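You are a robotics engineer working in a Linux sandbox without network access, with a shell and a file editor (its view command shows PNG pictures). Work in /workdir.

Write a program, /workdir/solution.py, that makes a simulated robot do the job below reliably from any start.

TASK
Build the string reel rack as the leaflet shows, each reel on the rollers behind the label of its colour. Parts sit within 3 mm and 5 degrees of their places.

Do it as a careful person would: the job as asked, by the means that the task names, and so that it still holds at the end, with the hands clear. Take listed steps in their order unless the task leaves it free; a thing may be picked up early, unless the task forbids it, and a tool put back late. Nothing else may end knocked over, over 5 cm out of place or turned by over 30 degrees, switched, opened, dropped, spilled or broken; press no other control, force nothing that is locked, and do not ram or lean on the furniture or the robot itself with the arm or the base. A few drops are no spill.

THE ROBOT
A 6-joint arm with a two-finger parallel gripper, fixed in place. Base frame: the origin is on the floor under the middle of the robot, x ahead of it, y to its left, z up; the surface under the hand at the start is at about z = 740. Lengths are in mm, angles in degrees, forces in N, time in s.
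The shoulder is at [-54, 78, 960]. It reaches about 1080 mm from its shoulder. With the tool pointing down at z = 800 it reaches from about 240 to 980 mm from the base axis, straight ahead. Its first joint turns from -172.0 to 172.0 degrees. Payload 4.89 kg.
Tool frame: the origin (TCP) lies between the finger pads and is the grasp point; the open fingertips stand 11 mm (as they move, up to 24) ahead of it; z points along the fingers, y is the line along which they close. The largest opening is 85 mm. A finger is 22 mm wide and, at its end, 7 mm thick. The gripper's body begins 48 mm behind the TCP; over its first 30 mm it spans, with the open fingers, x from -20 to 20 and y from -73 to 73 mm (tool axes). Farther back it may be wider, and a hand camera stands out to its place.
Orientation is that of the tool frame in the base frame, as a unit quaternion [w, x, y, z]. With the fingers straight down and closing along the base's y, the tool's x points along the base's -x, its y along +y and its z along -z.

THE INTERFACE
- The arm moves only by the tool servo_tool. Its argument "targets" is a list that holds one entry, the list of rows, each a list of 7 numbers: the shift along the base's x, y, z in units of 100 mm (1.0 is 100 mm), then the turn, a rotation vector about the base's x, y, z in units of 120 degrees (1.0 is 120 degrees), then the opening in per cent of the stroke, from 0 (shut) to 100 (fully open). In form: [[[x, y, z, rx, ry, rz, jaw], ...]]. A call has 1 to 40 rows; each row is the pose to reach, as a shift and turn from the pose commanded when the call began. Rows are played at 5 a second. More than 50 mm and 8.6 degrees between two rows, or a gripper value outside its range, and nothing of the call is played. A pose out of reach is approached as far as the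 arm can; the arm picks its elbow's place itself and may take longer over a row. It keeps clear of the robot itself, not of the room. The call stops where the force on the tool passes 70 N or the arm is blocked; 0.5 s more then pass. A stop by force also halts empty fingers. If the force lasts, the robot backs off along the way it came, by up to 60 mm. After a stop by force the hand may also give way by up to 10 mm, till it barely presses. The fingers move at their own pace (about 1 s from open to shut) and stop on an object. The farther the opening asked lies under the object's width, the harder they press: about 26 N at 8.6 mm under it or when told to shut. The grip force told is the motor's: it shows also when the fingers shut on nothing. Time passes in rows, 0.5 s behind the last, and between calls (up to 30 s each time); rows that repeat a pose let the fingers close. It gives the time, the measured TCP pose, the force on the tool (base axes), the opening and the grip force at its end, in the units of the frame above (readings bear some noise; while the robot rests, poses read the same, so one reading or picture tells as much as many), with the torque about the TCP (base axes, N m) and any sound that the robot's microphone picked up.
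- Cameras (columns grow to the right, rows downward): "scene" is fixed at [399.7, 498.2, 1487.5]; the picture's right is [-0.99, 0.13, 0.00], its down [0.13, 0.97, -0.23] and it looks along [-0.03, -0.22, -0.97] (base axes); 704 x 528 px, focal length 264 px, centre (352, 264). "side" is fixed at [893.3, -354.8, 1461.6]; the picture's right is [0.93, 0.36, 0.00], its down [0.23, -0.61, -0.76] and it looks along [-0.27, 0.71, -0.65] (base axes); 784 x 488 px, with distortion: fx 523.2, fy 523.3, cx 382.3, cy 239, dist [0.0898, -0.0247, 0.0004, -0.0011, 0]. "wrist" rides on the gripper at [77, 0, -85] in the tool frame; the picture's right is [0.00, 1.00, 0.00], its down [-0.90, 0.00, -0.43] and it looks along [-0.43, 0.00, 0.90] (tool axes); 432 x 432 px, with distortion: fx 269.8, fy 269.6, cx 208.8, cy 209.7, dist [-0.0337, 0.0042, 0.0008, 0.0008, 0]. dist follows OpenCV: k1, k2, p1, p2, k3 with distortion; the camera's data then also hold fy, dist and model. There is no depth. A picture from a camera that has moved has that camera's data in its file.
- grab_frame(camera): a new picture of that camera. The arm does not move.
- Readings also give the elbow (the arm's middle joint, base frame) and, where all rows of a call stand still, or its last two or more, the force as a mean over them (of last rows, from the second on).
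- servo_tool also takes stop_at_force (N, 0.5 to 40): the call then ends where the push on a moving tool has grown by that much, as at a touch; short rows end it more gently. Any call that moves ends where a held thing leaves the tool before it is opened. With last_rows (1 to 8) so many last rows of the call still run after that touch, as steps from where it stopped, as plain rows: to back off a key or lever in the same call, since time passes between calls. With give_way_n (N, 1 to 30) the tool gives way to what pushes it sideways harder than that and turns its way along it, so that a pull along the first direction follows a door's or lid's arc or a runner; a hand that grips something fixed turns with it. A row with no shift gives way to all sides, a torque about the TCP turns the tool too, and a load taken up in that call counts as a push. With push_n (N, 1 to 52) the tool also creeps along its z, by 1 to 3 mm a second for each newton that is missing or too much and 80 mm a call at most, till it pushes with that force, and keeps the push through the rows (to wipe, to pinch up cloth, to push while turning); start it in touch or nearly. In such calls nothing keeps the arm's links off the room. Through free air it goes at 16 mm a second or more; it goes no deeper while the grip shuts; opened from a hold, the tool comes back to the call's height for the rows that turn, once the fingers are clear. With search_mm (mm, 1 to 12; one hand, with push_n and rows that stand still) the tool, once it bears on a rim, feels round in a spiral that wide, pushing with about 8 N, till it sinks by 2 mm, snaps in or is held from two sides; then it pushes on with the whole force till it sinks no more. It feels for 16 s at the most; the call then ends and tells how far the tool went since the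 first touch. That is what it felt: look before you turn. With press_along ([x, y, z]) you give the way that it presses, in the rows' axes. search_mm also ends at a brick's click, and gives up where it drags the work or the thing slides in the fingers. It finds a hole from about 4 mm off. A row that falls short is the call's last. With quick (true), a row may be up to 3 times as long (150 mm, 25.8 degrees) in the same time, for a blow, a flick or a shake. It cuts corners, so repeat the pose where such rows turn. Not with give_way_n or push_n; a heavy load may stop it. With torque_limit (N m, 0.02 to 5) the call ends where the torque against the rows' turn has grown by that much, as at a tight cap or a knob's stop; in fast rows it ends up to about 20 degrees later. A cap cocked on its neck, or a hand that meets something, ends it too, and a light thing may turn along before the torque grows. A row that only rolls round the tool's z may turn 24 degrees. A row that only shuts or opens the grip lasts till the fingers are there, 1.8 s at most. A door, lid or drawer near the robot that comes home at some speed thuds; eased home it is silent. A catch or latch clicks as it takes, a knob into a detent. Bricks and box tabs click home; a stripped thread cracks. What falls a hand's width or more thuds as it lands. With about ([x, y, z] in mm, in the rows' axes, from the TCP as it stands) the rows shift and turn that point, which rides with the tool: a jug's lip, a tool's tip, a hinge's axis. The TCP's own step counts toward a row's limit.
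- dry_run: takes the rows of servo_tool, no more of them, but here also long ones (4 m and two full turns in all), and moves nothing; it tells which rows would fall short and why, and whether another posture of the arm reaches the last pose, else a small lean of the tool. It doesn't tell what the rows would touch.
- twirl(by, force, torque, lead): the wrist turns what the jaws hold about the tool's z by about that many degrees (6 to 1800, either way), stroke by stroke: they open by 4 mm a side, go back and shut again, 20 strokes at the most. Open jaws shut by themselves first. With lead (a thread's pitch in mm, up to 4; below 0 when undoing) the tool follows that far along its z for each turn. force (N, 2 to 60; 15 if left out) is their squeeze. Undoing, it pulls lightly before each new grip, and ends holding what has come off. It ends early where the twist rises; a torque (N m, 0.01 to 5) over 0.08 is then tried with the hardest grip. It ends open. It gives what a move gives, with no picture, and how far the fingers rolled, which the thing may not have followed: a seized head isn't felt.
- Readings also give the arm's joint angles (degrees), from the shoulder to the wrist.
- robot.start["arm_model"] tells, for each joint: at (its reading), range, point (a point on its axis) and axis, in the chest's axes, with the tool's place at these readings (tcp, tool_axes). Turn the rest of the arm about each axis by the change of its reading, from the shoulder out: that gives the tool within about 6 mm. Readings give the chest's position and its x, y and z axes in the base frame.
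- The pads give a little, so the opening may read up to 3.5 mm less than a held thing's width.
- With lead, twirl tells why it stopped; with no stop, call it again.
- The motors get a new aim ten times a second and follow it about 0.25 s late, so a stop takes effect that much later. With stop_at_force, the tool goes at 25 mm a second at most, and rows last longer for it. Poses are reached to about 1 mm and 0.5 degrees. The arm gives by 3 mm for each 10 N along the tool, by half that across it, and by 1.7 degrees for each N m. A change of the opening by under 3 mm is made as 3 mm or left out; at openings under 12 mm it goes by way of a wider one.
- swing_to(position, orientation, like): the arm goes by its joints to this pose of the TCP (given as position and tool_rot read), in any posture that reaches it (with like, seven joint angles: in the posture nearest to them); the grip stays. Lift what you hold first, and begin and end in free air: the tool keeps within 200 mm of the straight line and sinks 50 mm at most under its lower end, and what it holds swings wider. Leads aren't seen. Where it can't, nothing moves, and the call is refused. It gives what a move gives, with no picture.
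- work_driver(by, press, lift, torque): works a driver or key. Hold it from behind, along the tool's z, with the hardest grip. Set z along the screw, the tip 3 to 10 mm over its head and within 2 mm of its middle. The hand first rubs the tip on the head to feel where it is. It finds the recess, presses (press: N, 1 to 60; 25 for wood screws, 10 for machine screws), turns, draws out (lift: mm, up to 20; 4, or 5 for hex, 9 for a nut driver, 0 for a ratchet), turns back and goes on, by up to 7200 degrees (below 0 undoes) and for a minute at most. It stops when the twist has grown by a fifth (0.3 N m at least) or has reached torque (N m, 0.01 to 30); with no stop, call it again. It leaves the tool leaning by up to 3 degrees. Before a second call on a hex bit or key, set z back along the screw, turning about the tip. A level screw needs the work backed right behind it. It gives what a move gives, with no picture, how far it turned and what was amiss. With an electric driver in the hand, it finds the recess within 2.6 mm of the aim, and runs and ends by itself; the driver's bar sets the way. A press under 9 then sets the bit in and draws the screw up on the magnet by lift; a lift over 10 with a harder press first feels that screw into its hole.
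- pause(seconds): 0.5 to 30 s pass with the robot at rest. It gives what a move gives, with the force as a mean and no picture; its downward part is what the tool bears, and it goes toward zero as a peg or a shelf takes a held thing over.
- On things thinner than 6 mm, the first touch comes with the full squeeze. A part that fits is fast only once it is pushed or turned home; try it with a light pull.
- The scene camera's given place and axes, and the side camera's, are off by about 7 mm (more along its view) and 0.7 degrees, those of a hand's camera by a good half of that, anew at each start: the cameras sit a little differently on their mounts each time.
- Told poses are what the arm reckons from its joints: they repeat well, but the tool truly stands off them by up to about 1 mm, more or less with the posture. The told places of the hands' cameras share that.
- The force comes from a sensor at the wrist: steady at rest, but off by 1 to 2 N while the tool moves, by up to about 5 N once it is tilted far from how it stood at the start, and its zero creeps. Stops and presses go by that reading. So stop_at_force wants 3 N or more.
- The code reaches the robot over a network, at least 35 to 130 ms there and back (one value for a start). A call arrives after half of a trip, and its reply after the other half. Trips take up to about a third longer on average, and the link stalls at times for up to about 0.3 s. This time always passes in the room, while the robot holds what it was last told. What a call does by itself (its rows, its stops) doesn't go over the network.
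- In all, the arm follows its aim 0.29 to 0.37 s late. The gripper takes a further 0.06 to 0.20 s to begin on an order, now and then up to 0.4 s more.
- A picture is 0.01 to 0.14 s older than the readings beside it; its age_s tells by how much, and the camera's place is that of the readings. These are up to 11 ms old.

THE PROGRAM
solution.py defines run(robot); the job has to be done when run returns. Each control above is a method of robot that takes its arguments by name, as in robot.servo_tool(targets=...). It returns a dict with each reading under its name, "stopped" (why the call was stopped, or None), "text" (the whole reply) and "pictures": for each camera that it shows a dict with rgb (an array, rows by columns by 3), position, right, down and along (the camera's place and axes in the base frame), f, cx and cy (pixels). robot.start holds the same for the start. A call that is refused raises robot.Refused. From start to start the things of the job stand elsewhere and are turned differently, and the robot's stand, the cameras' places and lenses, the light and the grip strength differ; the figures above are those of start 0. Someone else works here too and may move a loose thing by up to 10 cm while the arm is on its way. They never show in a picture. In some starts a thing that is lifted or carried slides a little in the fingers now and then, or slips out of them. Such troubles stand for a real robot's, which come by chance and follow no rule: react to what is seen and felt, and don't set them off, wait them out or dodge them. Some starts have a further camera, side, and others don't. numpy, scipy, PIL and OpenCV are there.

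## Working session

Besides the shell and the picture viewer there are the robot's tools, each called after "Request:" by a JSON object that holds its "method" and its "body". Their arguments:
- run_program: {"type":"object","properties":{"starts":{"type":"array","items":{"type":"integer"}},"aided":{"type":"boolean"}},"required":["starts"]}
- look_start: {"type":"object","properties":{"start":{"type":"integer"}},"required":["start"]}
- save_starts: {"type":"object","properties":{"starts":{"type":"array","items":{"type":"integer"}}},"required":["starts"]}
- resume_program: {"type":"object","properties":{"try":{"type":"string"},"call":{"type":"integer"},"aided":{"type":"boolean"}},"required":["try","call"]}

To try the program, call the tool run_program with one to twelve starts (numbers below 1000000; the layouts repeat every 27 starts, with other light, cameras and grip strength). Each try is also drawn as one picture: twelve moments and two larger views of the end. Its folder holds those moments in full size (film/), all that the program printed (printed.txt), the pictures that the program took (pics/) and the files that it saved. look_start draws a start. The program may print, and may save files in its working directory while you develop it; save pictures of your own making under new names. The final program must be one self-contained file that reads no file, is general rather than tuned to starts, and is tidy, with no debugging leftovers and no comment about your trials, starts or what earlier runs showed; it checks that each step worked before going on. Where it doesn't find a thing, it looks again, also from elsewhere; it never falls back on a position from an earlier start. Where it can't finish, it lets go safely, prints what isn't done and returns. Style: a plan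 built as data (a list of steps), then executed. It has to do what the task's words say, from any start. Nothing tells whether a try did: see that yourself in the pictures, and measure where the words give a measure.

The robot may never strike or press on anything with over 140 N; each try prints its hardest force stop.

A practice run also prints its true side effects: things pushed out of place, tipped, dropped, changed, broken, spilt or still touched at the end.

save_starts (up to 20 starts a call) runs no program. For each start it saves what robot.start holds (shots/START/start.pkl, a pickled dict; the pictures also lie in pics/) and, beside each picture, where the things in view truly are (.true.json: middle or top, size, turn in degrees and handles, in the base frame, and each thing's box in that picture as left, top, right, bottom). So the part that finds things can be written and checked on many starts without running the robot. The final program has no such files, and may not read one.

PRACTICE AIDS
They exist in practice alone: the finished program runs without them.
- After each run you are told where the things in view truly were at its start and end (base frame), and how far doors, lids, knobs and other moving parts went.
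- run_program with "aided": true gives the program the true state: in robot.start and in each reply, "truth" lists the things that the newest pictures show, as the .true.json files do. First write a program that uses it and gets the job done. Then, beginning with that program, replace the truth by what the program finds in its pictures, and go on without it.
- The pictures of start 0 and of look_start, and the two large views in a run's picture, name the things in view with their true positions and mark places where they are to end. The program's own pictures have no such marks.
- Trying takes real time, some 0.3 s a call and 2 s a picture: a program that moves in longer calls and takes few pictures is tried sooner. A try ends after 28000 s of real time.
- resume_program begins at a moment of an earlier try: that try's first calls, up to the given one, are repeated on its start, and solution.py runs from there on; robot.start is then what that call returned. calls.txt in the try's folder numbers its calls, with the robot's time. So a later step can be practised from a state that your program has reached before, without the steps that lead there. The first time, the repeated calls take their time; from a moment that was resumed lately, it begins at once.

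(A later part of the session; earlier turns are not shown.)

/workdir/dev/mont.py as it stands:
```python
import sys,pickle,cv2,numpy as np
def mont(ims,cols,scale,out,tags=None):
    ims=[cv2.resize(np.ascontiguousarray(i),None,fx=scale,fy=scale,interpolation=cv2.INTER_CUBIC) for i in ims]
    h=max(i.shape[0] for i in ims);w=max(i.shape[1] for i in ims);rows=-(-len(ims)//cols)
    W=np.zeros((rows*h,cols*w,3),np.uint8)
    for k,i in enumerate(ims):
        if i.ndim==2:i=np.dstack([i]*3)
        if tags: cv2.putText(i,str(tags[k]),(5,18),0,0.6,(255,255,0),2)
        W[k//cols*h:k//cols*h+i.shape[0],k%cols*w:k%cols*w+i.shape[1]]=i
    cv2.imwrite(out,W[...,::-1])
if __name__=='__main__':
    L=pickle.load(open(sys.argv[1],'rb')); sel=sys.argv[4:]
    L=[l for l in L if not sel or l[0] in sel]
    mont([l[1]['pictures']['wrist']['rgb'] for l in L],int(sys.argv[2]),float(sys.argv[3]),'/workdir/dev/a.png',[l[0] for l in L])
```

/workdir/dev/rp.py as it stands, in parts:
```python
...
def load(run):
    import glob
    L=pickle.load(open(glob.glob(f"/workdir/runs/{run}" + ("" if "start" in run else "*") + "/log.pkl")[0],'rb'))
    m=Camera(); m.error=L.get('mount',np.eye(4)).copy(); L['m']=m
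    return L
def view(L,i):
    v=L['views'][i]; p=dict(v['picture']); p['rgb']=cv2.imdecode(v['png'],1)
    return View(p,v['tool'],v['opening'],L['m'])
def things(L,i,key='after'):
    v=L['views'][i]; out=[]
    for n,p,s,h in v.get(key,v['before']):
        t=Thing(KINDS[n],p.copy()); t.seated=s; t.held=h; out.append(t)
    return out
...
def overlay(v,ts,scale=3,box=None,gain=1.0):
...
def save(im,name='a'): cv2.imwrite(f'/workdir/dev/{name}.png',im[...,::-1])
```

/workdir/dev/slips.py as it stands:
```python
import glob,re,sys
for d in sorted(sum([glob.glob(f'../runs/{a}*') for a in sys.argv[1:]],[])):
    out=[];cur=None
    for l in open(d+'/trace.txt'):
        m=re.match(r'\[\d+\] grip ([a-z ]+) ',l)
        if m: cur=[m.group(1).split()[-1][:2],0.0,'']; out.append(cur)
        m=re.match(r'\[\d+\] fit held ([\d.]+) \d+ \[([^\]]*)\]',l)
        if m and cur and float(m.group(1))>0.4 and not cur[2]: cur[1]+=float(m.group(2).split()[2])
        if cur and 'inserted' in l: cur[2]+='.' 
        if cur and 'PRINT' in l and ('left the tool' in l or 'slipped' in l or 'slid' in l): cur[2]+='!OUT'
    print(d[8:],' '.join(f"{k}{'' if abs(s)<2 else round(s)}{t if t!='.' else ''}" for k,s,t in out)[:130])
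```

```bash
cd /workdir; cat src/70*
```

```text
# ---------------------------------------------------------------- keeping track of things

SWEEP = ((-10, 780), (8, 760), (25, 640), (45, 560), (62, 640), (52, 760))     # bearing and distance
SWEEP_LEVEL = TABLE + 400
ROUND = ((-110, -5, 300), (-20, -20, 300), (70, 5, 300))                       # swing, pitch and distance
CLOSE = ((100, -10, 210), (10, -5, 210), (-80, -10, 210))
FURTHER_PLACES = ((60, 800), (55, 500), (30, 500), (35, 800), (5, 850), (0, 550))
SEATED = 3.5


def on_table(direction, distance):
    return carry(turn(direction * Z), (distance, 0, TABLE))


class Scout:
    """Moves the hand about the things, looks at them, and knows where they are."""

    def __init__(self, robot):
        self.robot, self.arm, self.camera = robot, Arm(robot), Camera()
        self.things, self.base, self.room = [], None, None
        self.held = self.grip = self.in_hand = None
        self.plan, self.built, self.failed_grips = [], {}, []

    def besides(self, *things):
        return [thing for thing in self.things if thing is not self.held and thing not in things]

    def loose_parts(self):
        return [thing for thing in self.besides(*self.built.values()) if thing.kind in PARTS]

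    def bulk(self, opening=FULL_OPENING):
        """Points on the hand and on what it holds, in the tool frame."""
        if not self.held:
            return hand_shape(round(opening)).skin[::3]
        return np.vstack([hand_shape(self.grip.width).skin[::3], carry(self.in_hand, self.held.kind.shape.skin)])

    def space(self, points, poses, things):
        """The least distance of the things from the forearm and from these points of the tool frame."""
        forearm = np.vstack([self.arm.forearm(pose) for pose in poses])
        return min(clearance(swept(points, poses), things), clearance(forearm, things, 130) - FOREARM_RADIUS)

    def airy(self, bulk, poses):
        return swept(bulk, poses)[:, 2].min() > TABLE + 90 and self.space(bulk, poses, self.besides()) > 35

    def off_walls(self, pose, bulk, allowed=0.0):
        excess = self.room.excess(carry(pose, bulk))
        return pose_of(max(excess - allowed, 0) * self.room.inward(spot(pose))) @ pose

    def go(self, goal, jaw=None):
        """Rises as far as it takes, crosses over the things and comes straight down to the goal."""
        arm, bulk = self.arm, self.bulk(max(self.arm.opening, jaw or 0))
        for level in max(arm.aim[2, 3], goal[2, 3]) + np.arange(0, 500, 25):
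            up, down = arm.ascent(arm.aim, level), arm.ascent(goal, level)[::-1]
            across = [arm.within_reach(pose) for pose in arm.line(up[-1], down[0], 40)]
            if self.airy(bulk, across):
                break
        if self.room:
            allowed = max(self.room.excess(swept(bulk, [up[-1], down[0]])), 0)
            across = [self.off_walls(pose, bulk, allowed) for pose in across]
        arm.move(*up[1:], *across, *down[1:], jaw=jaw, rest=2)

    def look(self):
        picture = self.robot.grab_frame(camera="wrist")["pictures"]["wrist"]
        view = View(picture, self.arm.pose, self.arm.opening, self.camera)
        if self.held:
            self.held.pose = view.tool @ self.in_hand
        record(self, view, picture)
        return view

    def look_at(self, point, swing, pitch, distance):
        """A view of the point, from as near to the wanted place as things and walls allow."""
        yaw, bulk = bearing(point) + swing, self.bulk()
        eye = point - distance * tool_pose(point, yaw, pitch + CAMERA_LEAN)[:3, 2]
        goal = tool_pose(eye, yaw, pitch) @ pose_of(-CAMERA_IN_TOOL)
        for _ in range(15):
            goal = self.arm.within_reach(self.off_walls(self.off_walls(goal, bulk), bulk))
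            if self.airy(bulk, [goal]):
                break
            goal = shift(z=25) @ goal
        self.go(goal, None if self.held else FULL_OPENING)
        view = self.look()
        if self.held:
            view.free &= view.beside(self.held.kind.shape, self.held.pose, 12)
        return view

    def look_round(self, point, stands=ROUND):
        return [self.look_at(np.array([*point[:2], TABLE + 25]), *stand) for stand in stands]

    def search(self, name, views, read, hints=(), credible=CREDIBLE):
        """Reads a thing from the views, and adds views till the reading is credible.

        A weak reading gets a closer look, and gains credit with each other place that shows nothing better.
        """
        reading, examined = read(views), []
        places = [*hints, *(on_table(*place) for place in FURTHER_PLACES)]
        while reading.merit < credible:
            trace("missing", name, reading.merit)
            if reading.merit > credible / 2 and all(norm(reading.thing.centre - point) > 60 for point in examined):
                examined.append(reading.thing.centre)
                views += self.look_round(reading.thing.centre, CLOSE)
            elif places:
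                views += self.look_round(places.pop(0))
                credible *= 0.94
            else:
                raise Failure(f"the {name} is not to be found")
            reading = max(reading, read(views[-6:]))
        trace("found", name, reading.merit, reading.thing.centre, turn_vector(reading.thing.pose))
        return reading.thing

    def move_base(self, pose):
        self.base.pose = pose
        for step, part in self.built.items():
            part.pose = pose @ step.seat

    def read_base(self, views):
        poses = [self.base.pose] if self.base else []
        best = Reading()
        for pose in itertools.chain(poses, likely_poses(BASE, views, [], [0 * X], BASE.floors, 5)):
            best = max(best, best_reading(BASE, pose, views, [Thing(step.kind, pose @ step.seat) for step in self.built]))
            if best.merit > 0.7:
                break
        return best

    def calibrate(self, views):
        """Corrects the camera's mount on the base, trying the base both ways round."""
        first_error, results = self.camera.error, []
        for pose in (self.base.pose, about(self.base.centre, turn(180 * Z)) @ self.base.pose):
            self.camera.error = first_error
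            fit = fit_edges(Thing(BASE, pose), views, self.besides(self.base), pose, LEVEL, (8, 6, 4, 2.5, 1.5, 1.5), True)
            results.append((fit, self.camera.error))
        fit, self.camera.error = max(results, key=lambda result: result[0])
        trace("calibrated", [r[0].support for r in results], spot(self.camera.error), turn_vector(self.camera.error))
        self.base.pose = fit.pose
        return fit.support

    def survey(self):
        """Finds the whole kit and calibrates the camera. Gives the colours of the labels."""
        views, self.base, self.camera = [], None, Camera()
        for direction, distance in SWEEP:
            self.go(self.arm.within_reach(turn(direction * Z) @ tool_pose((distance, 0, SWEEP_LEVEL), 0, -8)), FULL_OPENING)
            views.append(self.look())
        self.camera.tint = table_tint(views)
        leaflet = find(LEAFLET, views, [])
        self.things = [leaflet.thing] if leaflet.merit > 0.2 else []
        self.room = Room(views, self.things)
        self.base = self.search(BASE.name, views, self.read_base, credible=0.25)
        self.calibrate(views)
        self.things = [self.base]
        self.note_tall_things(views)
        views += self.look_round(self.base.centre, ROUND + CLOSE)
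        if self.calibrate(views) < 0.6:
            raise Setback("the base is not seen clearly")
        self.things = [self.base]
        self.note_tall_things(views)
        self.complete(views)
        self.room = Room(views, self.things)
        return read_labels(self.base, views)

    def note_tall_things(self, views):
        for kind in (LEAFLET, UPRIGHT, UPRIGHT, *REELS.values()):
            reading = find(kind, views, self.things)
            trace("tall", kind.name, reading.merit, reading.thing and reading.thing.centre)
            if reading.merit > CREDIBLE:
                self.things.append(reading.thing)
        self.room = Room(views, self.things)

    def complete(self, views, lost=()):
        """Searches for the parts that are missing, first where they were lost."""
        for kind, count in PARTS.items():
            guesses = [thing.pose for thing in lost if thing.kind is kind]
            hints = [spot(pose) for pose in guesses] + [thing.centre for thing in self.loose_parts() if thing.kind is kind][:1]
            guesses += [self.base.pose @ step.seat for step in self.plan if step.kind is kind and step not in self.built]
            for _ in range(count - sum(thing.kind is kind for thing in self.things)):
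                read = functools.partial(find, kind, known=self.besides(), guesses=guesses)
                self.things.append(self.search(kind.name, views, read, hints))

    def is_seated(self, step, part, views):
        fit = fit_edges(part, views, self.besides(part), pose_of(part.centre), (1, 1, 1, 0.5, 0.5, 0.5), (3, 2, 1.5))
        trace("seated?", step, fit.support, fit.samples, Thing(part.kind, fit.pose).misfit(self.base.pose @ step.seat))
        return fit.support > 0.45 and Thing(part.kind, fit.pose).misfit(self.base.pose @ step.seat) < SEATED

    def review(self, point, lost=()):
        """Looks round a point, and finds anew whatever is not where it was thought to be."""
        views, lost = self.look_round(point), list(lost)

        def in_sight(thing):
            return sum(view.shows(thing.core, self.besides(thing, self.base)).mean() > 0.5 for view in views) > 1

        if norm((self.base.centre - point)[:2]) < 150:
            self.move_base(self.search(BASE.name, views, self.read_base).pose)
            self.built = {step: part for step, part in self.built.items() if not in_sight(part) or self.is_seated(step, part, views)}
        for part in list(filter(in_sight, self.loose_parts())):
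            reading = best_reading(part.kind, part.pose, views, self.besides(part))
            trace("reviewed", part.kind.name, reading.merit, reading.thing and reading.thing.centre - part.centre)
            if reading.merit > 0.6:
                part.pose = reading.thing.pose
            else:
                self.things.remove(part)
                lost.append(part)
        self.complete(views, lost)
        for step, part in itertools.product(self.plan, self.loose_parts()):
            if part.kind is step.kind and part.misfit(self.base.pose @ step.seat) < SEATED:
                self.built[step] = part
```

```bash
cd /workdir; cat src/80*; cat dev/hooks.py dev/scen.py dev/stage.py dev/sum.sh
```

```text
# ---------------------------------------------------------------- building

SLIDES = sorted(range(-4, 31, 2), key=abs)
OFFSETS = [0 * X] * 2 + [carry(turn(angle * Z), radius * X) for radius in (1.2, 2.4) for angle in (0, 120, 240, 60, 180, 300)]
TRIES = 12


def persist(action, *arguments):
    """Does the action, starting it anew after a setback or two."""
    for _ in range(3):
        try:
            return action(*arguments)
        except Setback as setback:
            print(f"{action.__name__}: {setback}")
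    raise Failure("the setbacks do not end")


class Builder(Scout):
    """Picks parts up and sets them into the rack."""

    def crowding(self, points, tool, things, ample=8.0):
        """The cost of coming straight down to a pose close to things or walls; endless for a collision."""
        way = [self.arm.within_reach(shift(z=z) @ tool) for z in (0, 15, 40, 70, 100, 140, 180)]
        excess = self.room.excess(carry(tool, points))
        space = self.space(points, way, things) if excess < 90 and self.space(points, way[:1], things) > 0 else 0
        return 30 * (max(ample - space, 0) / ample) ** 2 + (max(excess, 0) / 15) ** 2 if space > 0 else np.inf

    def awkwardness(self, tool, lift):
        """How little the arm likes to work at a pose; endless if it cannot."""
        if angle_between(tool[:3, 2], -Z) > 64 or not (self.arm.reaches(tool) and self.arm.reaches(shift(z=lift) @ tool)):
            return np.inf
        return abs(self.arm.posture(tool)[2]) / 90

    def choose_grip(self, parts, step=None):
        """The part that is easiest to take and the grip for it, or None. With a step, the grip must suit that too."""
        def further_cost(choice):
            part, grip = choice
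            tool, hand = part.pose @ grip.tool, hand_shape(grip.opening).skin
            floor = TABLE + 8 * (part.skin[:, 2].min() > TABLE + 5)
            cost = self.awkwardness(tool, part.kind.lift)
            if cost == np.inf or not clears_floor(hand, tool, floor):
                return np.inf
            if clearance(swept(hand, [shift(z=z) @ tool for z in (0, 10, 20)]), [part], 5) < 1.2:
                return np.inf
            cost += sum(12 * np.exp(-norm(spot(failed) - spot(tool)) / 8) for failed in self.failed_grips)
            return cost + self.crowding(hand, tool, self.besides(part))

        choices = [(grip.dislike, (part, grip)) for part in parts for grip in grips_on(part)]
        for part, grip in cheapest_first(choices, further_cost):
            if not (step and step.takes(part, grip)) or self.choose_target(step, part, grip.in_hand) is not None:
                return part, grip
        return None

    def see_closely(self, part, least):
        """Corrects the pose of the part below the hand."""
        view = self.look()
        fit = max(fit_edges(Thing(part.kind, pose_of(nudge) @ part.pose), [view], self.besides(part),
                            pose_of(part.centre), (3, 3, 0.1, 0.03, 0.03, 2)) for nudge in (0 * X, 3 * X, -3 * X, 3 * Y, -3 * Y))
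        trace("fit part", fit.support, fit.samples, spot(inv(part.pose) @ fit.pose), turn_vector(inv(part.pose) @ fit.pose))
        if fit.support < least:
            raise Setback(f"the {part.kind.name} is not where it was")
        part.pose = fit.pose

    def pick(self, part, grip, least):
        arm, kind = self.arm, part.kind
        trace("grip", kind.name, part.centre, spot(grip.tool), "lean", angle_between((part.pose @ grip.tool)[:3, 2], -Z), grip.opening, grip.then_up)
        self.go(arm.within_reach(shift(z=65) @ part.pose @ grip.tool), grip.opening)
        self.see_closely(part, least)
        tool = part.pose @ grip.tool
        arm.move(arm.within_reach(shift(z=50) @ tool))
        arm.move(tool, step=5, touch=5)
        if arm.pose[2, 3] - tool[2, 3] > 3.5:
            self.failed_grips.append(tool)
            raise Setback(f"the fingers met something beside the {kind.name}")
        arm.set_jaw(0)
        trace("gripped", arm.opening, arm.force, spot(inv(arm.pose) @ tool))
        if not -4 < arm.opening - grip.width < 6:
            arm.set_jaw(grip.opening)
            self.failed_grips.append(tool)
            raise Setback(f"the fingers missed the {kind.name}")
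        miss = inv(arm.pose) @ tool
        self.held, self.grip = part, grip
        self.in_hand = pose_of(spot(miss) * (1, 0, 1)) @ turn(turn_vector(miss) * Y) @ grip.in_hand

    def lift(self):
        """Lifts the gripped part free. One that has slid far in the fingers is put back to be gripped anew."""
        arm, part, firm = self.arm, self.held, Thing(self.held.kind, self.in_hand)
        arm.move(shift(z=part.kind.lift) @ arm.aim, step=12, rest=1)
        self.see_held(self.look())
        if norm(Thing(part.kind, self.in_hand).centre - firm.centre) > (28 if part.kind is UPRIGHT else 12):
            self.lower()
            self.let_go(8)
            raise Setback(f"the {part.kind.name} slid too far in the fingers")
        if self.grip.then_up is None and arm.opening > self.grip.width + 2:
            self.grip = replace(self.grip, then_up=part.pose[2, :3])

    def lower(self):
        """Goes straight down till the hand or what it holds meets something."""
        self.arm.move(shift(z=TABLE + 25 - self.arm.aim[2, 3]) @ self.arm.aim, step=4, touch=4)

    def holds(self):
        return self.arm.opening > self.grip.width - 6

    def see_held(self, view):
        """Finds how the held part has slid or swung in the fingers. Tells whether it is seen there."""
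        if not self.holds():
            raise Setback(f"the {self.held.kind.name} slipped out")
        part, pads = self.held, view.tool @ shift(z=fingertip(self.grip.width) - 8)
        along = 0.1 if part.kind is UPRIGHT else 1

        def fit_from(pose, swing, doubt):
            fit = fit_edges(Thing(part.kind, pose), [view], self.besides(), pads, (along, 0.2, 1, 0.2, swing, 0.2), (4, 2.5, 1.5))
            return replace(fit, support=fit.support - doubt)

        swing = 0.5 if part.kind is UPRIGHT or self.grip.then_up is not None else 0.03
        fit = max(fit_from(shift(z=-slide) @ part.pose, swing, abs(slide) / 600) for slide in SLIDES)
        if part.kind.spin_axis != 1:
            fit = max(fit, *(fit_from(pads @ turn(angle * Y) @ inv(pads) @ pose, 2, 0.12)
                             for angle in (-9, -6, -4, -2, 2, 4, 6, 9) for pose in (part.pose, fit.pose)))
        d = inv(pads) @ fit.pose @ inv(part.pose) @ pads
        trace("fit held", fit.support, fit.samples, spot(d), turn_vector(d), "centre", carry(inv(view.tool) @ fit.pose, part.kind.shape.centre))
        if fit.support > 0.35:
            part.pose, self.in_hand = fit.pose, inv(view.tool) @ fit.pose
        return fit.support > 0.35

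    def see_base(self, view):
        base = self.base
        fit = fit_edges(base, [view], self.besides(base) + [self.held], base.pose, (1, 1, 0.1, 0.01, 0.01, 0.6), (3, 2, 1.5))
        trace("fit base", fit.support, fit.samples, spot(inv(base.pose) @ fit.pose), turn_vector(inv(base.pose) @ fit.pose))
        if fit.support < 0.55:
            raise Setback("the base is not where it was", base.centre)
        self.move_base(fit.pose)

    def choose_target(self, step, part, in_hand):
        """Of the part's poses that all fill the seat, the one that suits the hand best."""
        kind, choices = step.kind, []
        for like in kind.likenesses(3):
            tool = self.base.pose @ step.seat @ like @ inv(in_hand)
            dislike = angle_between(tool[:3, 2], -Z) / 5 + self.awkwardness(tool, kind.engage + 30)
            if kind is UPRIGHT:
                dislike += (angle_between(tool[:3, 0], self.base.pose[:3, :3] @ spot(step.seat)) / 50) ** 2
            choices.append((dislike, (tool, step.seat @ like)))
        hand = hand_shape(kind.width + 8).skin
        for _, target in cheapest_first(choices, lambda choice: self.crowding(hand, choice[0], self.besides(part))):
            return target
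        return None

    def insert(self, step):
        """Brings the held part into its seat, aiming anew each time it lands on a rim. Tells whether it is in."""
        arm, kind, target = self.arm, step.kind, self.choose_target(step, self.held, self.in_hand)
        if target is None:
            return False
        snug = kind in (DIVIDER, UPRIGHT, BAR)

        def goal(height=0.0):
            return shift(z=height) @ self.base.pose @ target @ inv(self.in_hand)

        def sight():
            view = self.look()
            seen = self.see_held(view)
            self.see_base(view)
            return seen

        rack_top = max(thing.skin[:, 2].max() for thing in (self.base, *self.built.values()))
        over_rack = rack_top + 20 - carry(self.base.pose @ target, kind.shape.skin)[:, 2].min()
        self.go(arm.within_reach(goal(over_rack)))
        if not sight():
            return False
        arm.move(arm.within_reach(goal(over_rack)))
        for attempt, offset in enumerate(OFFSETS):
            arm.move(goal(kind.engage + 20), step=8 if attempt else 30, rest=1)
            if attempt or over_rack > kind.engage + 70:
                sight()
            aside = pose_of(offset + stage_offset(step, attempt))
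            arm.settle(aside @ goal(kind.engage + 5), carry(self.in_hand, kind.ends), 0.35 if snug else 0.7)
            before = spot(arm.pose) - spot(goal())
            touched = arm.move(aside @ goal(-12), step=2.5, touch=10 if snug else 5)
            height = arm.pose[2, 3] - goal()[2, 3]
            trace("inserted", kind.name, attempt, touched, "before", before @ arm.pose[:3, :3], "after", (spot(arm.pose) - spot(goal())) @ arm.pose[:3, :3], arm.force)
            if touched and height > kind.engage / 5 and self.see_held(self.look()):
                height = max((carry(self.held.pose, kind.ends) - carry(self.base.pose @ target, kind.ends))[:, 2])
                trace("height", height)
            if touched and height <= kind.engage / 5:
                return True
            arm.move(shift(z=goal(kind.engage + 12)[2, 3] - arm.aim[2, 3]) @ arm.aim, step=4)
        return False

    def let_go(self, gap):
        arm = self.arm
        self.held.pose = arm.pose @ self.in_hand
        arm.set_jaw(self.grip.width + gap)
        self.held = None
        arm.move(arm.within_reach(shift(z=70) @ arm.aim), step=15, rest=1)

    def choose_resting_place(self, resting):
        """A place and a yaw at which the held part can be set on bare table and taken again."""
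        part, bulk = self.held, self.bulk()

        def further_cost(choice):
            tool = resting(*choice)
            margin = self.room.margins(carry(tool @ self.in_hand, part.kind.shape.core)).min()
            cost = self.awkwardness(tool, 70) + max(90 - margin, 0) / 8 if margin > 20 else np.inf
            return cost + self.crowding(bulk, tool, self.besides(), ample=50) if cost < np.inf else cost

        choices = [(abs(norm(place[:2]) - 650) / 40 + norm(place - spot(self.arm.pose)) / 150, (place, yaw))
                   for place in self.room.bare_spots for yaw in range(0, 360, 20)]
        for choice in itertools.islice(cheapest_first(choices, further_cost), 40):
            if self.choose_grip([Thing(part.kind, resting(*choice) @ self.in_hand)]):
                return choice
        raise Setback(f"there is no room to set the {part.kind.name} down")

    def set_aside(self):
        """Sets the held part down on bare table, turned as its grip intends."""
        arm, part = self.arm, self.held
        up = part.pose[2, :3] if self.grip.then_up is None else self.grip.then_up

        def resting(place, yaw):
            tool = turn(yaw * Z) @ aligning((DOWN @ self.in_hand)[:3, :3] @ up, Z) @ DOWN
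            lying = Thing(part.kind, tool @ self.in_hand)
            return pose_of(place - (*lying.centre[:2], lying.skin[:, 2].min())) @ tool

        self.see_held(self.look())
        choice = self.choose_resting_place(resting)
        trace("set aside", *choice)
        self.go(shift(z=45) @ resting(*choice))
        self.see_held(self.look())
        arm.move(shift(z=35) @ resting(*choice))
        arm.move(shift(z=-12) @ resting(*choice), step=2.5, touch=4)
        self.let_go(14)

    def carry_out(self, step, first_try):
        """One go at a step. A part that lies badly, or is in the way, is only set down anew."""
        if not self.held:
            strays = [part for part in self.loose_parts() if clearance(part.skin, [self.base, *self.built.values()]) < 6]
            parts = strays or [part for part in self.loose_parts() if part.kind is step.kind]
            neighbours = [other for other in self.loose_parts() if other not in parts and clearance(other.skin, parts) < 40]
            choice = self.choose_grip(parts, step) or self.choose_grip(neighbours)
            if not choice:
                raise Setback(f"there is no room to grip the {parts[0].kind.name}", parts[0].centre)
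            self.pick(*choice, least=0.55 if first_try else 0.4)
            self.lift()
        part = self.held
        ready = step.takes(part, self.grip)
        if ready and self.insert(step):
            self.let_go(8)
            part.pose = self.base.pose @ step.seat
            self.built[step] = part
            if not self.is_seated(step, part, [self.look()]):
                self.review(self.base.centre)
        else:
            self.set_aside()
            self.review(part.centre)
            if ready:
                self.review(self.base.centre)

    def recover(self, setback):
        """Gets clear of the things after a setback, and looks at what has become of them."""
        arm, lost = self.arm, []
        if self.held:
            arm.set_jaw(0)
            self.held.pose = arm.pose @ self.in_hand
            if not self.holds():
                lost = [self.held]
                if arm.opening > 4:
                    self.lower()
                self.let_go(8)
                self.things.remove(lost[0])
        else:
            arm.move(arm.within_reach(shift(z=70) @ arm.aim), step=15)
        self.review(spot(arm.pose) if setback.place is None else setback.place, lost)

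    def undone(self):
        return [step for step in self.plan if step not in self.built]

    def execute(self, plan):
        self.plan, tries = plan, dict.fromkeys(plan, 0)
        while self.undone():
            step = self.undone()[0]
            tries[step] += 1
            trace("== step", step, tries[step])
            if tries[step] > TRIES:
                raise Failure(f"{TRIES} tries did not get the {step}")
            try:
                self.carry_out(step, tries[step] == 1)
                if not self.undone():
                    self.review(self.base.centre)
            except Setback as setback:
                print(f"{step}: {setback}")
                persist(self.recover, setback)

    def withdraw(self):
        """Sets down what is still held and takes the hand clear of the work."""
        arm = self.arm
        if self.held:
            try:
                self.set_aside()
            except Setback:
                self.lower()
                self.let_go(14)
        self.go(turn(np.clip(bearing(spot(arm.aim)), 0, 50) * Z) @ tool_pose((520, 0, SWEEP_LEVEL), 0))


@dataclass(eq=False)
class Step:
    kind: Kind
    seat: np.ndarray            # the part's pose on the base
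    where: str

    def takes(self, part, grip):
        return part.kind is self.kind and grip.then_up is None

    def __str__(self):
        return f"{self.kind.name} {self.where}"


def make_plan(label_colours):
    """The leaflet's steps, in its order."""
    across = turn(90 * Z)
    return [*(Step(DIVIDER, shift(x, 0, DIVIDER_TOP - 30) @ across, f"into slot {n}") for n, x in enumerate(SLOTS, 1)),
            *(Step(ROLLER, shift(0, y, ROLLER_LEVEL), f"into the {row} notches") for row, y in zip(("front", "rear"), NOTCHES)),
            *(Step(REELS[colour], shift(x, 0, REEL_LEVEL) @ across, "behind its label") for colour, x in zip(label_colours, BAYS)),
            *(Step(UPRIGHT, shift(x), f"onto pin {n}") for n, x in enumerate(PINS, 1)),
            Step(BAR, shift(z=SHOULDER + 7), "onto the uprights")]


def run(robot):
    builder = Builder(robot)
    try:
        builder.execute(make_plan(persist(builder.survey)))
        print("The rack is built.")
    except Failure as failure:
        print(f"Giving up, as {failure}. Not done: {', '.join(map(str, builder.undone())) or 'the whole rack'}.")
    try:
        builder.withdraw()
    except Setback as setback:
        print(f"The hand could not be taken clear: {setback}")


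# ================= development hooks
import pickle as _pickle, time as _time, traceback as _tb
np.set_printoptions(suppress=True, precision=2, linewidth=200)
_LOG = {"views": [], "calls": []}
_OUT = []
_STATE = {}

def trace(*a):
    _OUT.append(f"[{len(_LOG['calls'])}] " + " ".join(str(round(float(x), 2) if isinstance(x, (float, np.floating)) else np.array(x) if isinstance(x, list) and x and isinstance(x[0], np.floating) else x) for x in a))

def _flush():
    if _STATE.get("b") is not None and _LOG["views"] and "after" not in _LOG["views"][-1]:
        b = _STATE["b"]
        _LOG["views"][-1]["after"] = [(t.kind.name, t.pose.copy(), t in b.built.values(), t is b.held) for t in b.things]

def record(b, view, picture):
    _STATE["b"] = b
    _LOG["views"].append(dict(picture={k: v for k, v in picture.items() if k != "rgb"}, png=cv2.imencode(".png", np.asarray(picture["rgb"]))[1],
        tool=view.tool, opening=b.arm.opening, call=len(_LOG["calls"]), truth=b.robot.truth,
        before=[(t.kind.name, t.pose.copy(), t in b.built.values(), t is b.held) for t in b.things]))
    trace("view", len(_LOG["views"]) - 1)

def truth_thing(t):
    n, c, yaw = t["name"], np.array(t["centre"]), t.get("yaw", 0)
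    P = lambda a: pose_of(c) @ turn((yaw + a) * Z)
    if n == "reel rack base": return Thing(BASE, P(0) @ shift(0, 11, -1))
    if n == "black divider": return Thing(DIVIDER, P(90) @ turn(t["tilt"] * X))
    if n == "steel roller": return Thing(ROLLER, P(90))
    if n == "yellow upright": return Thing(UPRIGHT, P(0) @ shift(z=-93))
    if n == "wooden top bar": return Thing(BAR, P(0) @ turn(t["tilt"] * X))
    if n == "reel rack leaflet": return Thing(LEAFLET, P(0) @ shift(z=-133))
    if "string reel" in n: return Thing(REELS[n.split()[0]], P(0))

def truth_things(robot):
    return [x for x in map(truth_thing, robot.truth) if x]

def stage_offset(step, attempt): return 0 * X

class _Robot:
    def __init__(s, r):
        s.r, s.start, s.Refused, s.truth = r, r.start, r.Refused, r.start.get("truth")
    def __getattr__(s, name):
        def call(**kw):
            _flush()
            r = getattr(s.r, name)(**kw)
            old, s.truth = s.truth, r.get("truth", s.truth)
            _LOG["calls"].append((name, kw, {k: v for k, v in r.items() if k not in ("pictures", "wrist", "scene", "side")}))
            extra = [l for l in r["text"].split("\n") if l.split(":")[0] not in ("time_s", "position", "tool_rot", "wrist_force", "ft_torque", "grip_width", "grasp_force", "joint angles", "elbow", "chest position", "chest axes", "taken", "truth", "mean force") and not l.startswith("joints allow")]
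            if extra: trace("TEXT", extra)
            if old and s.truth and "position" in r:
                for t in s.truth:
                    if all(o["name"] != t["name"] or norm(np.subtract(o["centre"], t["centre"])) > 1.8 for o in old) and any(o["name"] == t["name"] for o in old):
                        w, x, y, z = r["tool_rot"]
                        rel = Rotation.from_quat([x, y, z, w]).inv().apply(np.subtract(t["centre"], r["position"]))
                        trace("   true", t["name"], t["centre"], t.get("yaw"), t.get("tilt"), "in tool", rel.round(1), "w", r["grip_width"])
            return r
        return call

_run = run
_print = print
def print(*a):
    trace("PRINT", *a); _print(*a)

def run(robot):
    t0 = _time.time(); r = _Robot(robot)
    try:
        _run(r)
    except Exception:
        _print(_tb.format_exc()); trace(_tb.format_exc())
    finally:
        _flush()
        if _STATE.get("b") is not None: _LOG["mount"] = _STATE["b"].camera.error
        _LOG["start"] = {k: v for k, v in robot.start.items() if k not in ("scene", "side", "wrist", "pictures")}
        _LOG["start"]["pictures"] = {"wrist": robot.start["pictures"]["wrist"]} if "wrist" in robot.start["pictures"] else {}
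        _pickle.dump(_LOG, open("log.pkl", "wb")); open("trace.txt", "w").write("\n".join(_OUT) + "\n")
        _print("real", round(_time.time() - t0), "cpu", round(_time.process_time()))
_SCEN = {
 1: ("part0", "base2", "along4", "nudge9", "along11"),
 2: ("along1", "part4", "part6", "base8", "part9", "part11"),
 4: ("lift-roller", "lift-bar"),
 5: ("mid-roller", "mid-bar"),
 7: ("late-roller", "late-bar"),
 8: ("lift-reel", "lift-upright"),
 9: ("late-divider", "mid-upright"),
 10: ("early-divider", "offset-bar"),
 12: ("mid-divider", "offset-upright"),
 13: ("early-roller", "late-upright"),
 14: ("mid-reel",),
 15: ("late-divider", "late-reel"),
}


# ================= staging
import os as _os, re as _re
_N = int((_re.findall(r"start(\d+)", _os.getcwd()) or [-1])[-1])
_print("cwd", _os.getcwd())
_DONE = set()
def _once(key):
    if key in _SCEN.get(_N, ()) and key not in _DONE:
        _DONE.add(key); print("STAGED", key); return True
def _short(kind): return kind.name.split()[-1]
_carry_out, _go, _lift = Builder.carry_out, Builder.go, Builder.lift
def _co(self, step, first):
    n = self.plan.index(step)
    if _once(f"base{n}"): self.move_base(about(self.base.centre, shift(-50, 45) @ turn(20 * Z)) @ self.base.pose)
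    if _once(f"nudge{n}"): self.move_base(self.base.pose @ shift(4, 1))
    if _once(f"part{n}"):
        p = self.choose_grip([p for p in self.loose_parts() if p.kind is step.kind])[0]
        p.pose = about(p.centre, shift(-70, 55) @ turn(25 * Z)) @ p.pose
    if _once(f"along{n}"):
        for p in [p for p in self.loose_parts() if p.kind is step.kind]: p.pose = p.pose @ shift(14, 1)
    return _carry_out(self, step, first)
def _drop(self):
    self.arm.set_jaw(self.grip.width + 8); self.arm.play([self.arm.aim] * 3)
    raise Setback("staged drop")
def _g(self, goal, jaw=None):
    if self.held:
        for name, share in (("early", 0.3), ("mid", 0.6), ("late", 0.9)):
            if _once(f"{name}-{_short(self.held.kind)}"):
                rows = []; play = self.arm.play; self.arm.play = lambda poses, **k: rows.extend(poses)
                _go(self, goal, jaw); self.arm.play = play
                d = [norm((spot(r) - spot(self.arm.aim))[:2]) / norm((spot(goal) - spot(self.arm.aim))[:2]) for r in rows]
                play(rows[:int(np.argmax(np.array(d) > share)) + 1]); _drop(self)
    return _go(self, goal, jaw)
def _l(self):
    if _once(f"lift-{_short(self.held.kind)}"):
        self.arm.move(shift(z=45) @ self.arm.aim, step=12); self.arm.set_jaw(self.grip.width + 8)
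        self.arm.move(shift(z=25) @ self.arm.aim, step=12); _drop(self)
    return _lift(self)
Builder.carry_out, Builder.go, Builder.lift = _co, _g, _l
def stage_offset(step, attempt):
    return np.array([1.6, 1.4, 0]) if f"offset-{_short(step.kind)}" in _SCEN.get(_N, ()) else 0 * X
#!/bin/bash
# short summary of traces
for d in "$@"; do echo "#### $d"; awk '
/== step/ {step=$0; if ($NF>1) print; next}
/PRINT|missing|set aside|Traceback|Error|height/ {print; next}
/calibrated/ {print; next}
/ found / {m=$0; sub(/ \[ *-?[0-9].*/,"",m); n=split(m,a," "); if (a[n]<0.56 || $1!="[22]" && $1!="[12]") print m; next}
/reviewed/ {m=$0; sub(/ (\[ *-?[0-9]|None).*/,"",m); n=split(m,a," "); if (a[n]<0.65) print; next}
/ grip / {if ($NF!="None" || $(NF-2)>12 ) print; next}
/fit (part|held|base)/ {if ($4<0.68) print; next}
/seated/ {if ($(NF-2)<0.6 || $NF>1.6) print; next}
/inserted/ {if ($0 !~ / 0 True/) print; next}
' $d/trace.txt | cut -c1-150; done
```

```bash
cd /workdir/runs; ../dev/sum.sh 015_start1024 015_start1025 015_start999 | grep -v '^\[24\] found'; cd ../dev; python3 slips.py 015 | tail -30
```

```text
#### 015_start1024
[12] calibrated [0.97 0.77] [0.13 2.33 1.94] [ 0.27 -0.39 -0.15]
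[24] calibrated [0.98 0.75] [-0.87  0.79  1.7 ] [ 0.19 -0.36 -0.12]
[93] height 11.23
[96] fit held 0.67 100 [-1.1   0.02  3.29] [0.02 0.   0.05] centre [-2.64 -0.45 22.18]
[99] inserted divider 1 True before [ -0.01   0.2  -16.99] after [ 0.01 -0.13 -6.99] [ 0.1 -0.2 -1.8]
[100] height 12.76
[108] inserted divider 2 True before [ -0.33  -0.54 -16.91] after [ 0.47 -0.42 -4.84] [-0.3 -0.4  0.8]
[109] height 11.01
[114] inserted divider 3 True before [ -4.    -0.41 -16.85] after [-2.87 -0.61 -7.31] [-0.3 -0.7 -0.9]
[115] height 10.65
[118] fit base 0.65 99 [-0.36 -0.16  0.  ] [-0.   -0.   -0.06]
[123] inserted divider 4 True before [ -4.05   1.17 -17.03] after [-2.2   0.54 -8.94] [ 0.7  1.7 -1.6]
[124] fit held 0.65 73 [-0.27  0.13  1.23] [ 0.02 -0.    0.06] centre [-2.59 -0.58 21.78]
[124] height 8.17
[127] fit base 0.6 99 [0.37 0.12 0.  ] [-0. -0.  0.]
[131] inserted divider 5 True before [ -3.78  -1.25 -16.98] after [-2.16 -0.6  -6.17] [-0.9 -0.9 -0.7]
[132] fit held 0.65 66 [-0.34 -0.11 -0.51] [-0.02  3.    0.03] centre [-2.23 -0.57 21.26]
[132] height 9.84
[135] fit base 0.35 99 [0.09 0.06 0.  ] [-0.   -0.   -0.02]
[135] PRINT divider into slot 4: the base is not where it was
[142] found base 0.92
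[142] == step divider into slot 4 2
[144] fit held 0.63 77 [0.51 0.66 0.2 ] [0.17 2.99 0.34] centre [-1.61  0.04 20.91]
[155] height 9.81
[158] fit held 0.66 73 [ 0.17 -0.03  0.11] [-0.07  0.   -0.1 ] centre [-1.77  0.09 21.16]
[164] inserted divider 1 True before [ -5.06   0.12 -16.59] after [-3.16  0.24 -8.9 ] [ 0.6  1.1 -0.7]
[165] height 9.54
[175] inserted divider 2 True before [ -6.02   0.77 -15.36] after [-0.59  0.04  2.96] [-1.2 -2.  -0.1]
[328] found base 0.86
[328] PRINT The rack is built.
#### 015_start1025
[12] calibrated [0.91 0.74] [1.64 2.49 6.37] [-0.21  0.05  0.03]
[24] calibrated [0.94 0.72] [-0.31  0.51  6.1 ] [-0.3   0.01  0.15]
[33] fit held 0.67 94 [-0.68  0.1   0.44] [-0.08 -0.3   0.06] centre [-1.03  0.2  14.98]
[51] fit held 0.54 94 [-1.04  0.12  3.89] [0.01 0.   0.01] centre [-0.66  0.24 18.36]
[67] fit held 0.65 95 [ 0.11 -0.14 -1.54] [-0.03 -0.   -0.12] centre [-0.41 -0.13 14.79]
[85] fit held 0.66 93 [-0.22 -0.29 -1.93] [-0.15 -0.   -0.  ] centre [-0.65 -0.09 13.87]
[235] found base 0.79
[235] PRINT The rack is built.
#### 015_start999
[12] found base 0.53
[12] calibrated [0.94 0.71] [ 1.32  2.04 -4.62] [0.34 0.26 0.24]
[24] calibrated [0.97 0.74] [ 0.59  3.02 -4.56] [0.38 0.26 0.29]
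[241] found base 0.83
[241] PRINT The rack is built.
015_start1009 di di di di ro ro re re re up up ba
015_start1015 di di di di ro ro-2 re re re up up ba
015_start1017 di di di di ro ro re re re up up ba
015_start1018 di di2 di3 di ro ro re re re up up ba
015_start1019 di2 di3 di di2 ro-2 ro re re re up up ba
015_start1020 di di12 di.. di ro ro re re6 re up up ba4
015_start1021 di!OUT di3 di di!OUT di di ro ro.. re5 re re2 up up ba
015_start1022 di di di di6 ro ro re re re6 up up ba
015_start1023 di di di di4 ro ro re re re up up ba
015_start1024 di di2 di di6......... ro ro re re6 re up up ba-2
015_start1025 di di3 di di ro ro re re re up up ba
015_start999 di di di di ro ro re re re up up ba
```

```bash
cd /workdir/runs/015_start1024; awk -F'[][]' '$2>=76 && $2<=180' trace.txt | grep -v TEXT | cut -c1-190; cat ../../dev/rp.py ../../dev/show.py
```

```text
[78] view 23
[78] seated? divider into slot 3 0.89 140 0.56
[78] == step divider into slot 4 1
[78] choice 1.15
[78] choice 3.62
[78] grip divider [497.33 549.52 778.  ] [ 0.    0.   14.45] lean 0.0 30 None
[80] view 24
[80] fit part 0.86 156 [0.34 0.6  0.  ] [-0.   -0.   -0.08]
[83] gripped 16.0 [ 0.1  0.1 -0.3] [ 0.34 -0.56 -0.56]
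[85] view 25
[85] fit held 0.79 87 [-0.45  0.33  1.92] [0.02 0.   0.26] centre [-0.18  0.33 15.81]
[85] choice 4.3
[87] view 26
[87] fit held 0.73 102 [-0.87 -0.91  4.47] [-0.14 -0.25 -0.28] centre [-1.04 -0.58 20.28]
[87] fit base 0.93 115 [-0.   -0.64  0.01] [-0.    0.    0.04]
[90] settle [[-0.05, 0.44], [0.04, 0.57]]
[91] settle [[-0.06, 0.18], [0.03, 0.31]]
[92] inserted divider 0 True before [ -0.12  -0.03 -16.71] after [-0.2  -0.25 -9.81] [-1.1  0.6 -0.7]
[93] view 27
[93] fit held 0.68 79 [-0.5   0.12 -1.39] [0.08 0.   0.03] centre [-1.54 -0.46 18.89]
[93] height 11.23
[96] view 28
[96] fit held 0.67 100 [-1.1   0.02  3.29] [0.02 0.   0.05] centre [-2.64 -0.45 22.18]
[96] fit base 0.97 92 [ 0.21 -0.04  0.  ] [ 0.   -0.    0.02]
[97] settle [[0.16, 0.45], [0.21, 0.51]]
[98] settle [[-0.34, -0.05], [-0.29, 0.01]]
[99] inserted divider 1 True before [ -0.01   0.2  -16.99] after [ 0.01 -0.13 -6.99] [ 0.1 -0.2 -1.8]
[100] view 29
[100] fit held 0.69 83 [-0.01  0.03 -1.13] [0.07 4.71 0.05] centre [-2.17 -0.43 21.25]
[100] height 12.76
[103] view 30
[103] fit held 0.81 90 [ 0.71 -0.07 -0.89] [ 0.   -0.   -0.01] centre [-1.46 -0.49 20.36]
[103] fit base 0.97 93 [-0.02 -0.06  0.01] [ 0.   -0.    0.02]
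[104] settle [[0.18, 0.67], [0.06, 0.48]]
[105] settle [[-0.18, 0.35], [-0.42, -0.02]]
[106] settle [[-0.03, 0.6], [-0.14, 0.44]]
[107] settle [[-0.04, 0.04], [-0.12, -0.09]]
[108] inserted divider 2 True before [ -0.33  -0.54 -16.91] after [ 0.47 -0.42 -4.84] [-0.3 -0.4  0.8]
[109] view 31
[109] fit held 0.74 81 [-0.93  0.13 -0.49] [ 0.1   5.64 -0.03] centre [-1.99 -0.37 19.99]
[109] height 11.01
[112] view 32
[112] fit held 0.82 91 [-0.01 -0.09  0.35] [ 0.07 -0.    0.08] centre [-2.01 -0.47 20.35]
[112] fit base 0.8 95 [0.31 0.33 0.01] [-0.   -0.    0.06]
[113] settle [[0.07, 0.16], [-0.17, -0.21]]
[114] inserted divider 3 True before [ -4.    -0.41 -16.85] after [-2.87 -0.61 -7.31] [-0.3 -0.7 -0.9]
[115] view 33
[115] fit held 0.69 75 [-0.61  0.26 -0.22] [0.11 2.56 0.03] centre [-2.44 -0.23 20.21]
[115] height 10.65
[118] view 34
[118] fit held 0.84 86 [ 0.12 -0.49  0.34] [-0.12  0.   -0.1 ] centre [-2.32 -0.71 20.55]
[118] fit base 0.65 99 [-0.36 -0.16  0.  ] [-0.   -0.   -0.06]
[119] settle [[0.42, 0.69], [0.22, 0.39]]
[120] settle [[-0.16, 0.21], [0.02, 0.48]]
[121] settle [[-0.06, 0.56], [-0.14, 0.45]]
[122] settle [[-0.32, 0.14], [-0.28, 0.21]]
[123] inserted divider 4 True before [ -4.05   1.17 -17.03] after [-2.2   0.54 -8.94] [ 0.7  1.7 -1.6]
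[124] view 35
[124] fit held 0.65 73 [-0.27  0.13  1.23] [ 0.02 -0.    0.06] centre [-2.59 -0.58 21.78]
[124] height 8.17
[127] view 36
[127] fit held 0.7 84 [ 0.41  0.13 -0.13] [0.03 0.   0.07] centre [-2.17 -0.46 21.66]
[127] fit base 0.6 99 [0.37 0.12 0.  ] [-0. -0.  0.]
[128] settle [[-0.24, 0.78], [-0.44, 0.47]]
[129] settle [[-0.36, 0.19], [-0.05, 0.66]]
[130] settle [[0.22, 0.15], [0.16, 0.04]]
[131] inserted divider 5 True before [ -3.78  -1.25 -16.98] after [-2.16 -0.6  -6.17] [-0.9 -0.9 -0.7]
[132] view 37
[132] fit held 0.65 66 [-0.34 -0.11 -0.51] [-0.02  3.    0.03] centre [-2.23 -0.57 21.26]
[132] height 9.84
[135] view 38
[135] fit held 0.8 75 [-0.1  -0.03 -0.67] [ 0.02 -0.   -0.01] centre [-2.34 -0.6  20.59]
[135] fit base 0.35 99 [0.09 0.06 0.  ] [-0.   -0.   -0.02]
[135] PRINT divider into slot 4: the base is not where it was
[138] view 39
[140] view 40
[142] view 41
[142] found base 0.92 [619.9  242.37 763.02] [   0.      0.   -123.43]
[142] seated? divider into slot 1 0.96 247 0.84
[142] == step divider into slot 4 2
[142] choice 5.79
[144] view 42
[144] fit held 0.63 77 [0.51 0.66 0.2 ] [0.17 2.99 0.34] centre [-1.61  0.04 20.91]
[144] fit base 0.95 81 [ 0.28 -0.18  0.  ] [ 0.   -0.   -0.01]
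[147] settle [[0.11, 0.71], [0.31, 1.01]]
[148] settle [[0.28, 0.95], [-0.03, 0.49]]
[149] settle [[-0.38, 0.64], [-0.18, 0.94]]
[150] settle [[-0.61, 0.25], [-0.81, -0.06]]
[151] settle [[-0.71, 0.12], [-0.91, -0.19]]
[152] settle [[-0.09, 0.7], [-0.28, 0.42]]
[153] settle [[-0.16, 0.15], [-0.29, -0.06]]
[154] inserted divider 0 True before [ -5.2    0.23 -16.33] after [-3.38  0.21 -9.25] [ 1.6  0.6 -2.1]
[155] view 43
[155] fit held 0.69 62 [-0.33  0.08  0.14] [-0.05  0.    0.04] centre [-1.94  0.12 21.05]
[155] height 9.81
[158] view 44
[158] fit held 0.66 73 [ 0.17 -0.03  0.11] [-0.07  0.   -0.1 ] centre [-1.77  0.09 21.16]
[158] fit base 0.97 68 [-0.03 -0.06  0.01] [-0.   -0.    0.01]
[159] settle [[-0.33, 0.87], [-0.28, 0.95]]
[160] settle [[0.64, 0.89], [0.37, 0.49]]
[161] settle [[0.27, 0.54], [0.14, 0.36]]
[162] settle [[0.03, 0.51], [-0.0, 0.46]]
[163] settle [[-0.33, 0.22], [-0.2, 0.41]]
[164] inserted divider 1 True before [ -5.06   0.12 -16.59] after [-3.16  0.24 -8.9 ] [ 0.6  1.1 -0.7]
[165] view 45
[165] fit held 0.75 65 [ 0.1   0.24 -0.06] [0.04 0.   0.07] centre [-1.67  0.33 21.1 ]
[165] height 9.54
[168] view 46
[168] fit held 0.74 77 [-0.11  0.04  0.12] [-0.06  0.   -0.12] centre [-1.78  0.37 21.22]
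[168] fit base 1.0 64 [-0.08  0.2   0.01] [ 0.   -0.   -0.01]
[169] settle [[0.02, 0.41], [0.18, 0.66]]
[170] settle [[0.57, 0.66], [0.38, 0.38]]
[171] settle [[-0.32, 0.03], [0.14, 0.73]]
[172] settle [[0.12, 0.44], [-0.07, 0.16]]
[173] settle [[-0.13, 0.14], [0.18, 0.61]]
[174] settle [[0.02, 0.44], [-0.17, 0.16]]
[175] inserted divider 2 True before [ -6.02   0.77 -15.36] after [-0.59  0.04  2.96] [-1.2 -2.  -0.1]
[178] view 47
[178] seated? divider into slot 4 0.82 128 0.48
[178] == step roller into the front notches 1
[178] choice 1.29
[178] choice 4.71
[178] grip roller [340.51 382.58 758.  ] [-3.  0. 17.] lean 0.0 26 None
[180] view 48
[180] fit part 0.75 159 [-0.16 -0.58  0.02] [-0. -0. -0.]
import sys,pickle,cv2,numpy as np
sys.path.insert(0,'/workdir/dev')
import sol
from sol import *
print=sol._print
from mont import mont
KINDS={k.name:k for k in [BASE,LEAFLET,*PARTS]}
def load(run):
    import glob
    L=pickle.load(open(glob.glob(f"/workdir/runs/{run}" + ("" if "start" in run else "*") + "/log.pkl")[0],'rb'))
    m=Camera(); m.error=L.get('mount',np.eye(4)).copy(); L['m']=m
    return L
def view(L,i):
    v=L['views'][i]; p=dict(v['picture']); p['rgb']=cv2.imdecode(v['png'],1)
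    return View(p,v['tool'],v['opening'],L['m'])
def things(L,i,key='after'):
    v=L['views'][i]; out=[]
    for n,p,s,h in v.get(key,v['before']):
        t=Thing(KINDS[n],p.copy()); t.seated=s; t.held=h; out.append(t)
    return out
def true_things(L,i):
    return [x for x in map(sol.truth_thing,L['views'][i]['truth']) if x]
def overlay(v,ts,scale=3,box=None,gain=1.0):
    im=cv2.resize((255*(v.rgb/255)**(1/gain)).astype(np.uint8),None,fx=scale,fy=scale,interpolation=cv2.INTER_CUBIC)
    for t in ts:
        m=match_edges(v,t,[o for o in ts if o is not t],2.5)
        if not len(m.points): continue
        for p,q,f in zip(v.project(carry(t.pose,m.points)),m.pixels,m.found):
            P=tuple(int(x) for x in np.round(((p+.5)*scale-.5)*16)); Q=tuple(int(x) for x in np.round(((q+.5)*scale-.5)*16))
            cv2.circle(im,P,16,(255,0,0) if f else (255,0,255),-1,cv2.LINE_AA,4)
            if f: cv2.circle(im,Q,12,(0,255,0),-1,cv2.LINE_AA,4)
    if box: im=im[int(box[1]*scale):int(box[3]*scale),int(box[0]*scale):int(box[2]*scale)]
    return im
def save(im,name='a'): cv2.imwrite(f'/workdir/dev/{name}.png',im[...,::-1])
from rp import *
# show.py scale cols run:ids ...
ims=[];tags=[]
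for a in sys.argv[3:]:
    r,ids=a.split(':'); L=load(r)
    for part in ids.split(','):
        lo,_,hi=part.partition('-')
        for i in range(int(lo),min(int(hi or lo)+1,len(L['views']))):
            ims.append(cv2.imdecode(L['views'][i]['png'],1)); tags.append(f'{r} {i}')
mont(ims,int(sys.argv[2]),float(sys.argv[1]),'/workdir/dev/a.png',tags)
```

```bash
cd /workdir/dev; cat > t.py <<'E'
from rp import *
L=load('015_start1024')
ims=[]
for i in (26,27,29,36,38,43):
    v=view(L,i); ts=things(L,i)
    ims.append(overlay(v,ts,2,(70,130,350,432),1.5))
save(np.vstack([np.hstack(ims[:3]),np.hstack(ims[3:])]))
E
python3 t.py; tail -20 ../runs/015_start1024/printed.txt; ls ../runs/015_start1024
```

```text
divider into slot 4: the base is not where it was
The rack is built.
real 1664 cpu 86
calls.txt
film
film.png
log.pkl
pics
printed.txt
solution.py
trace.txt
```

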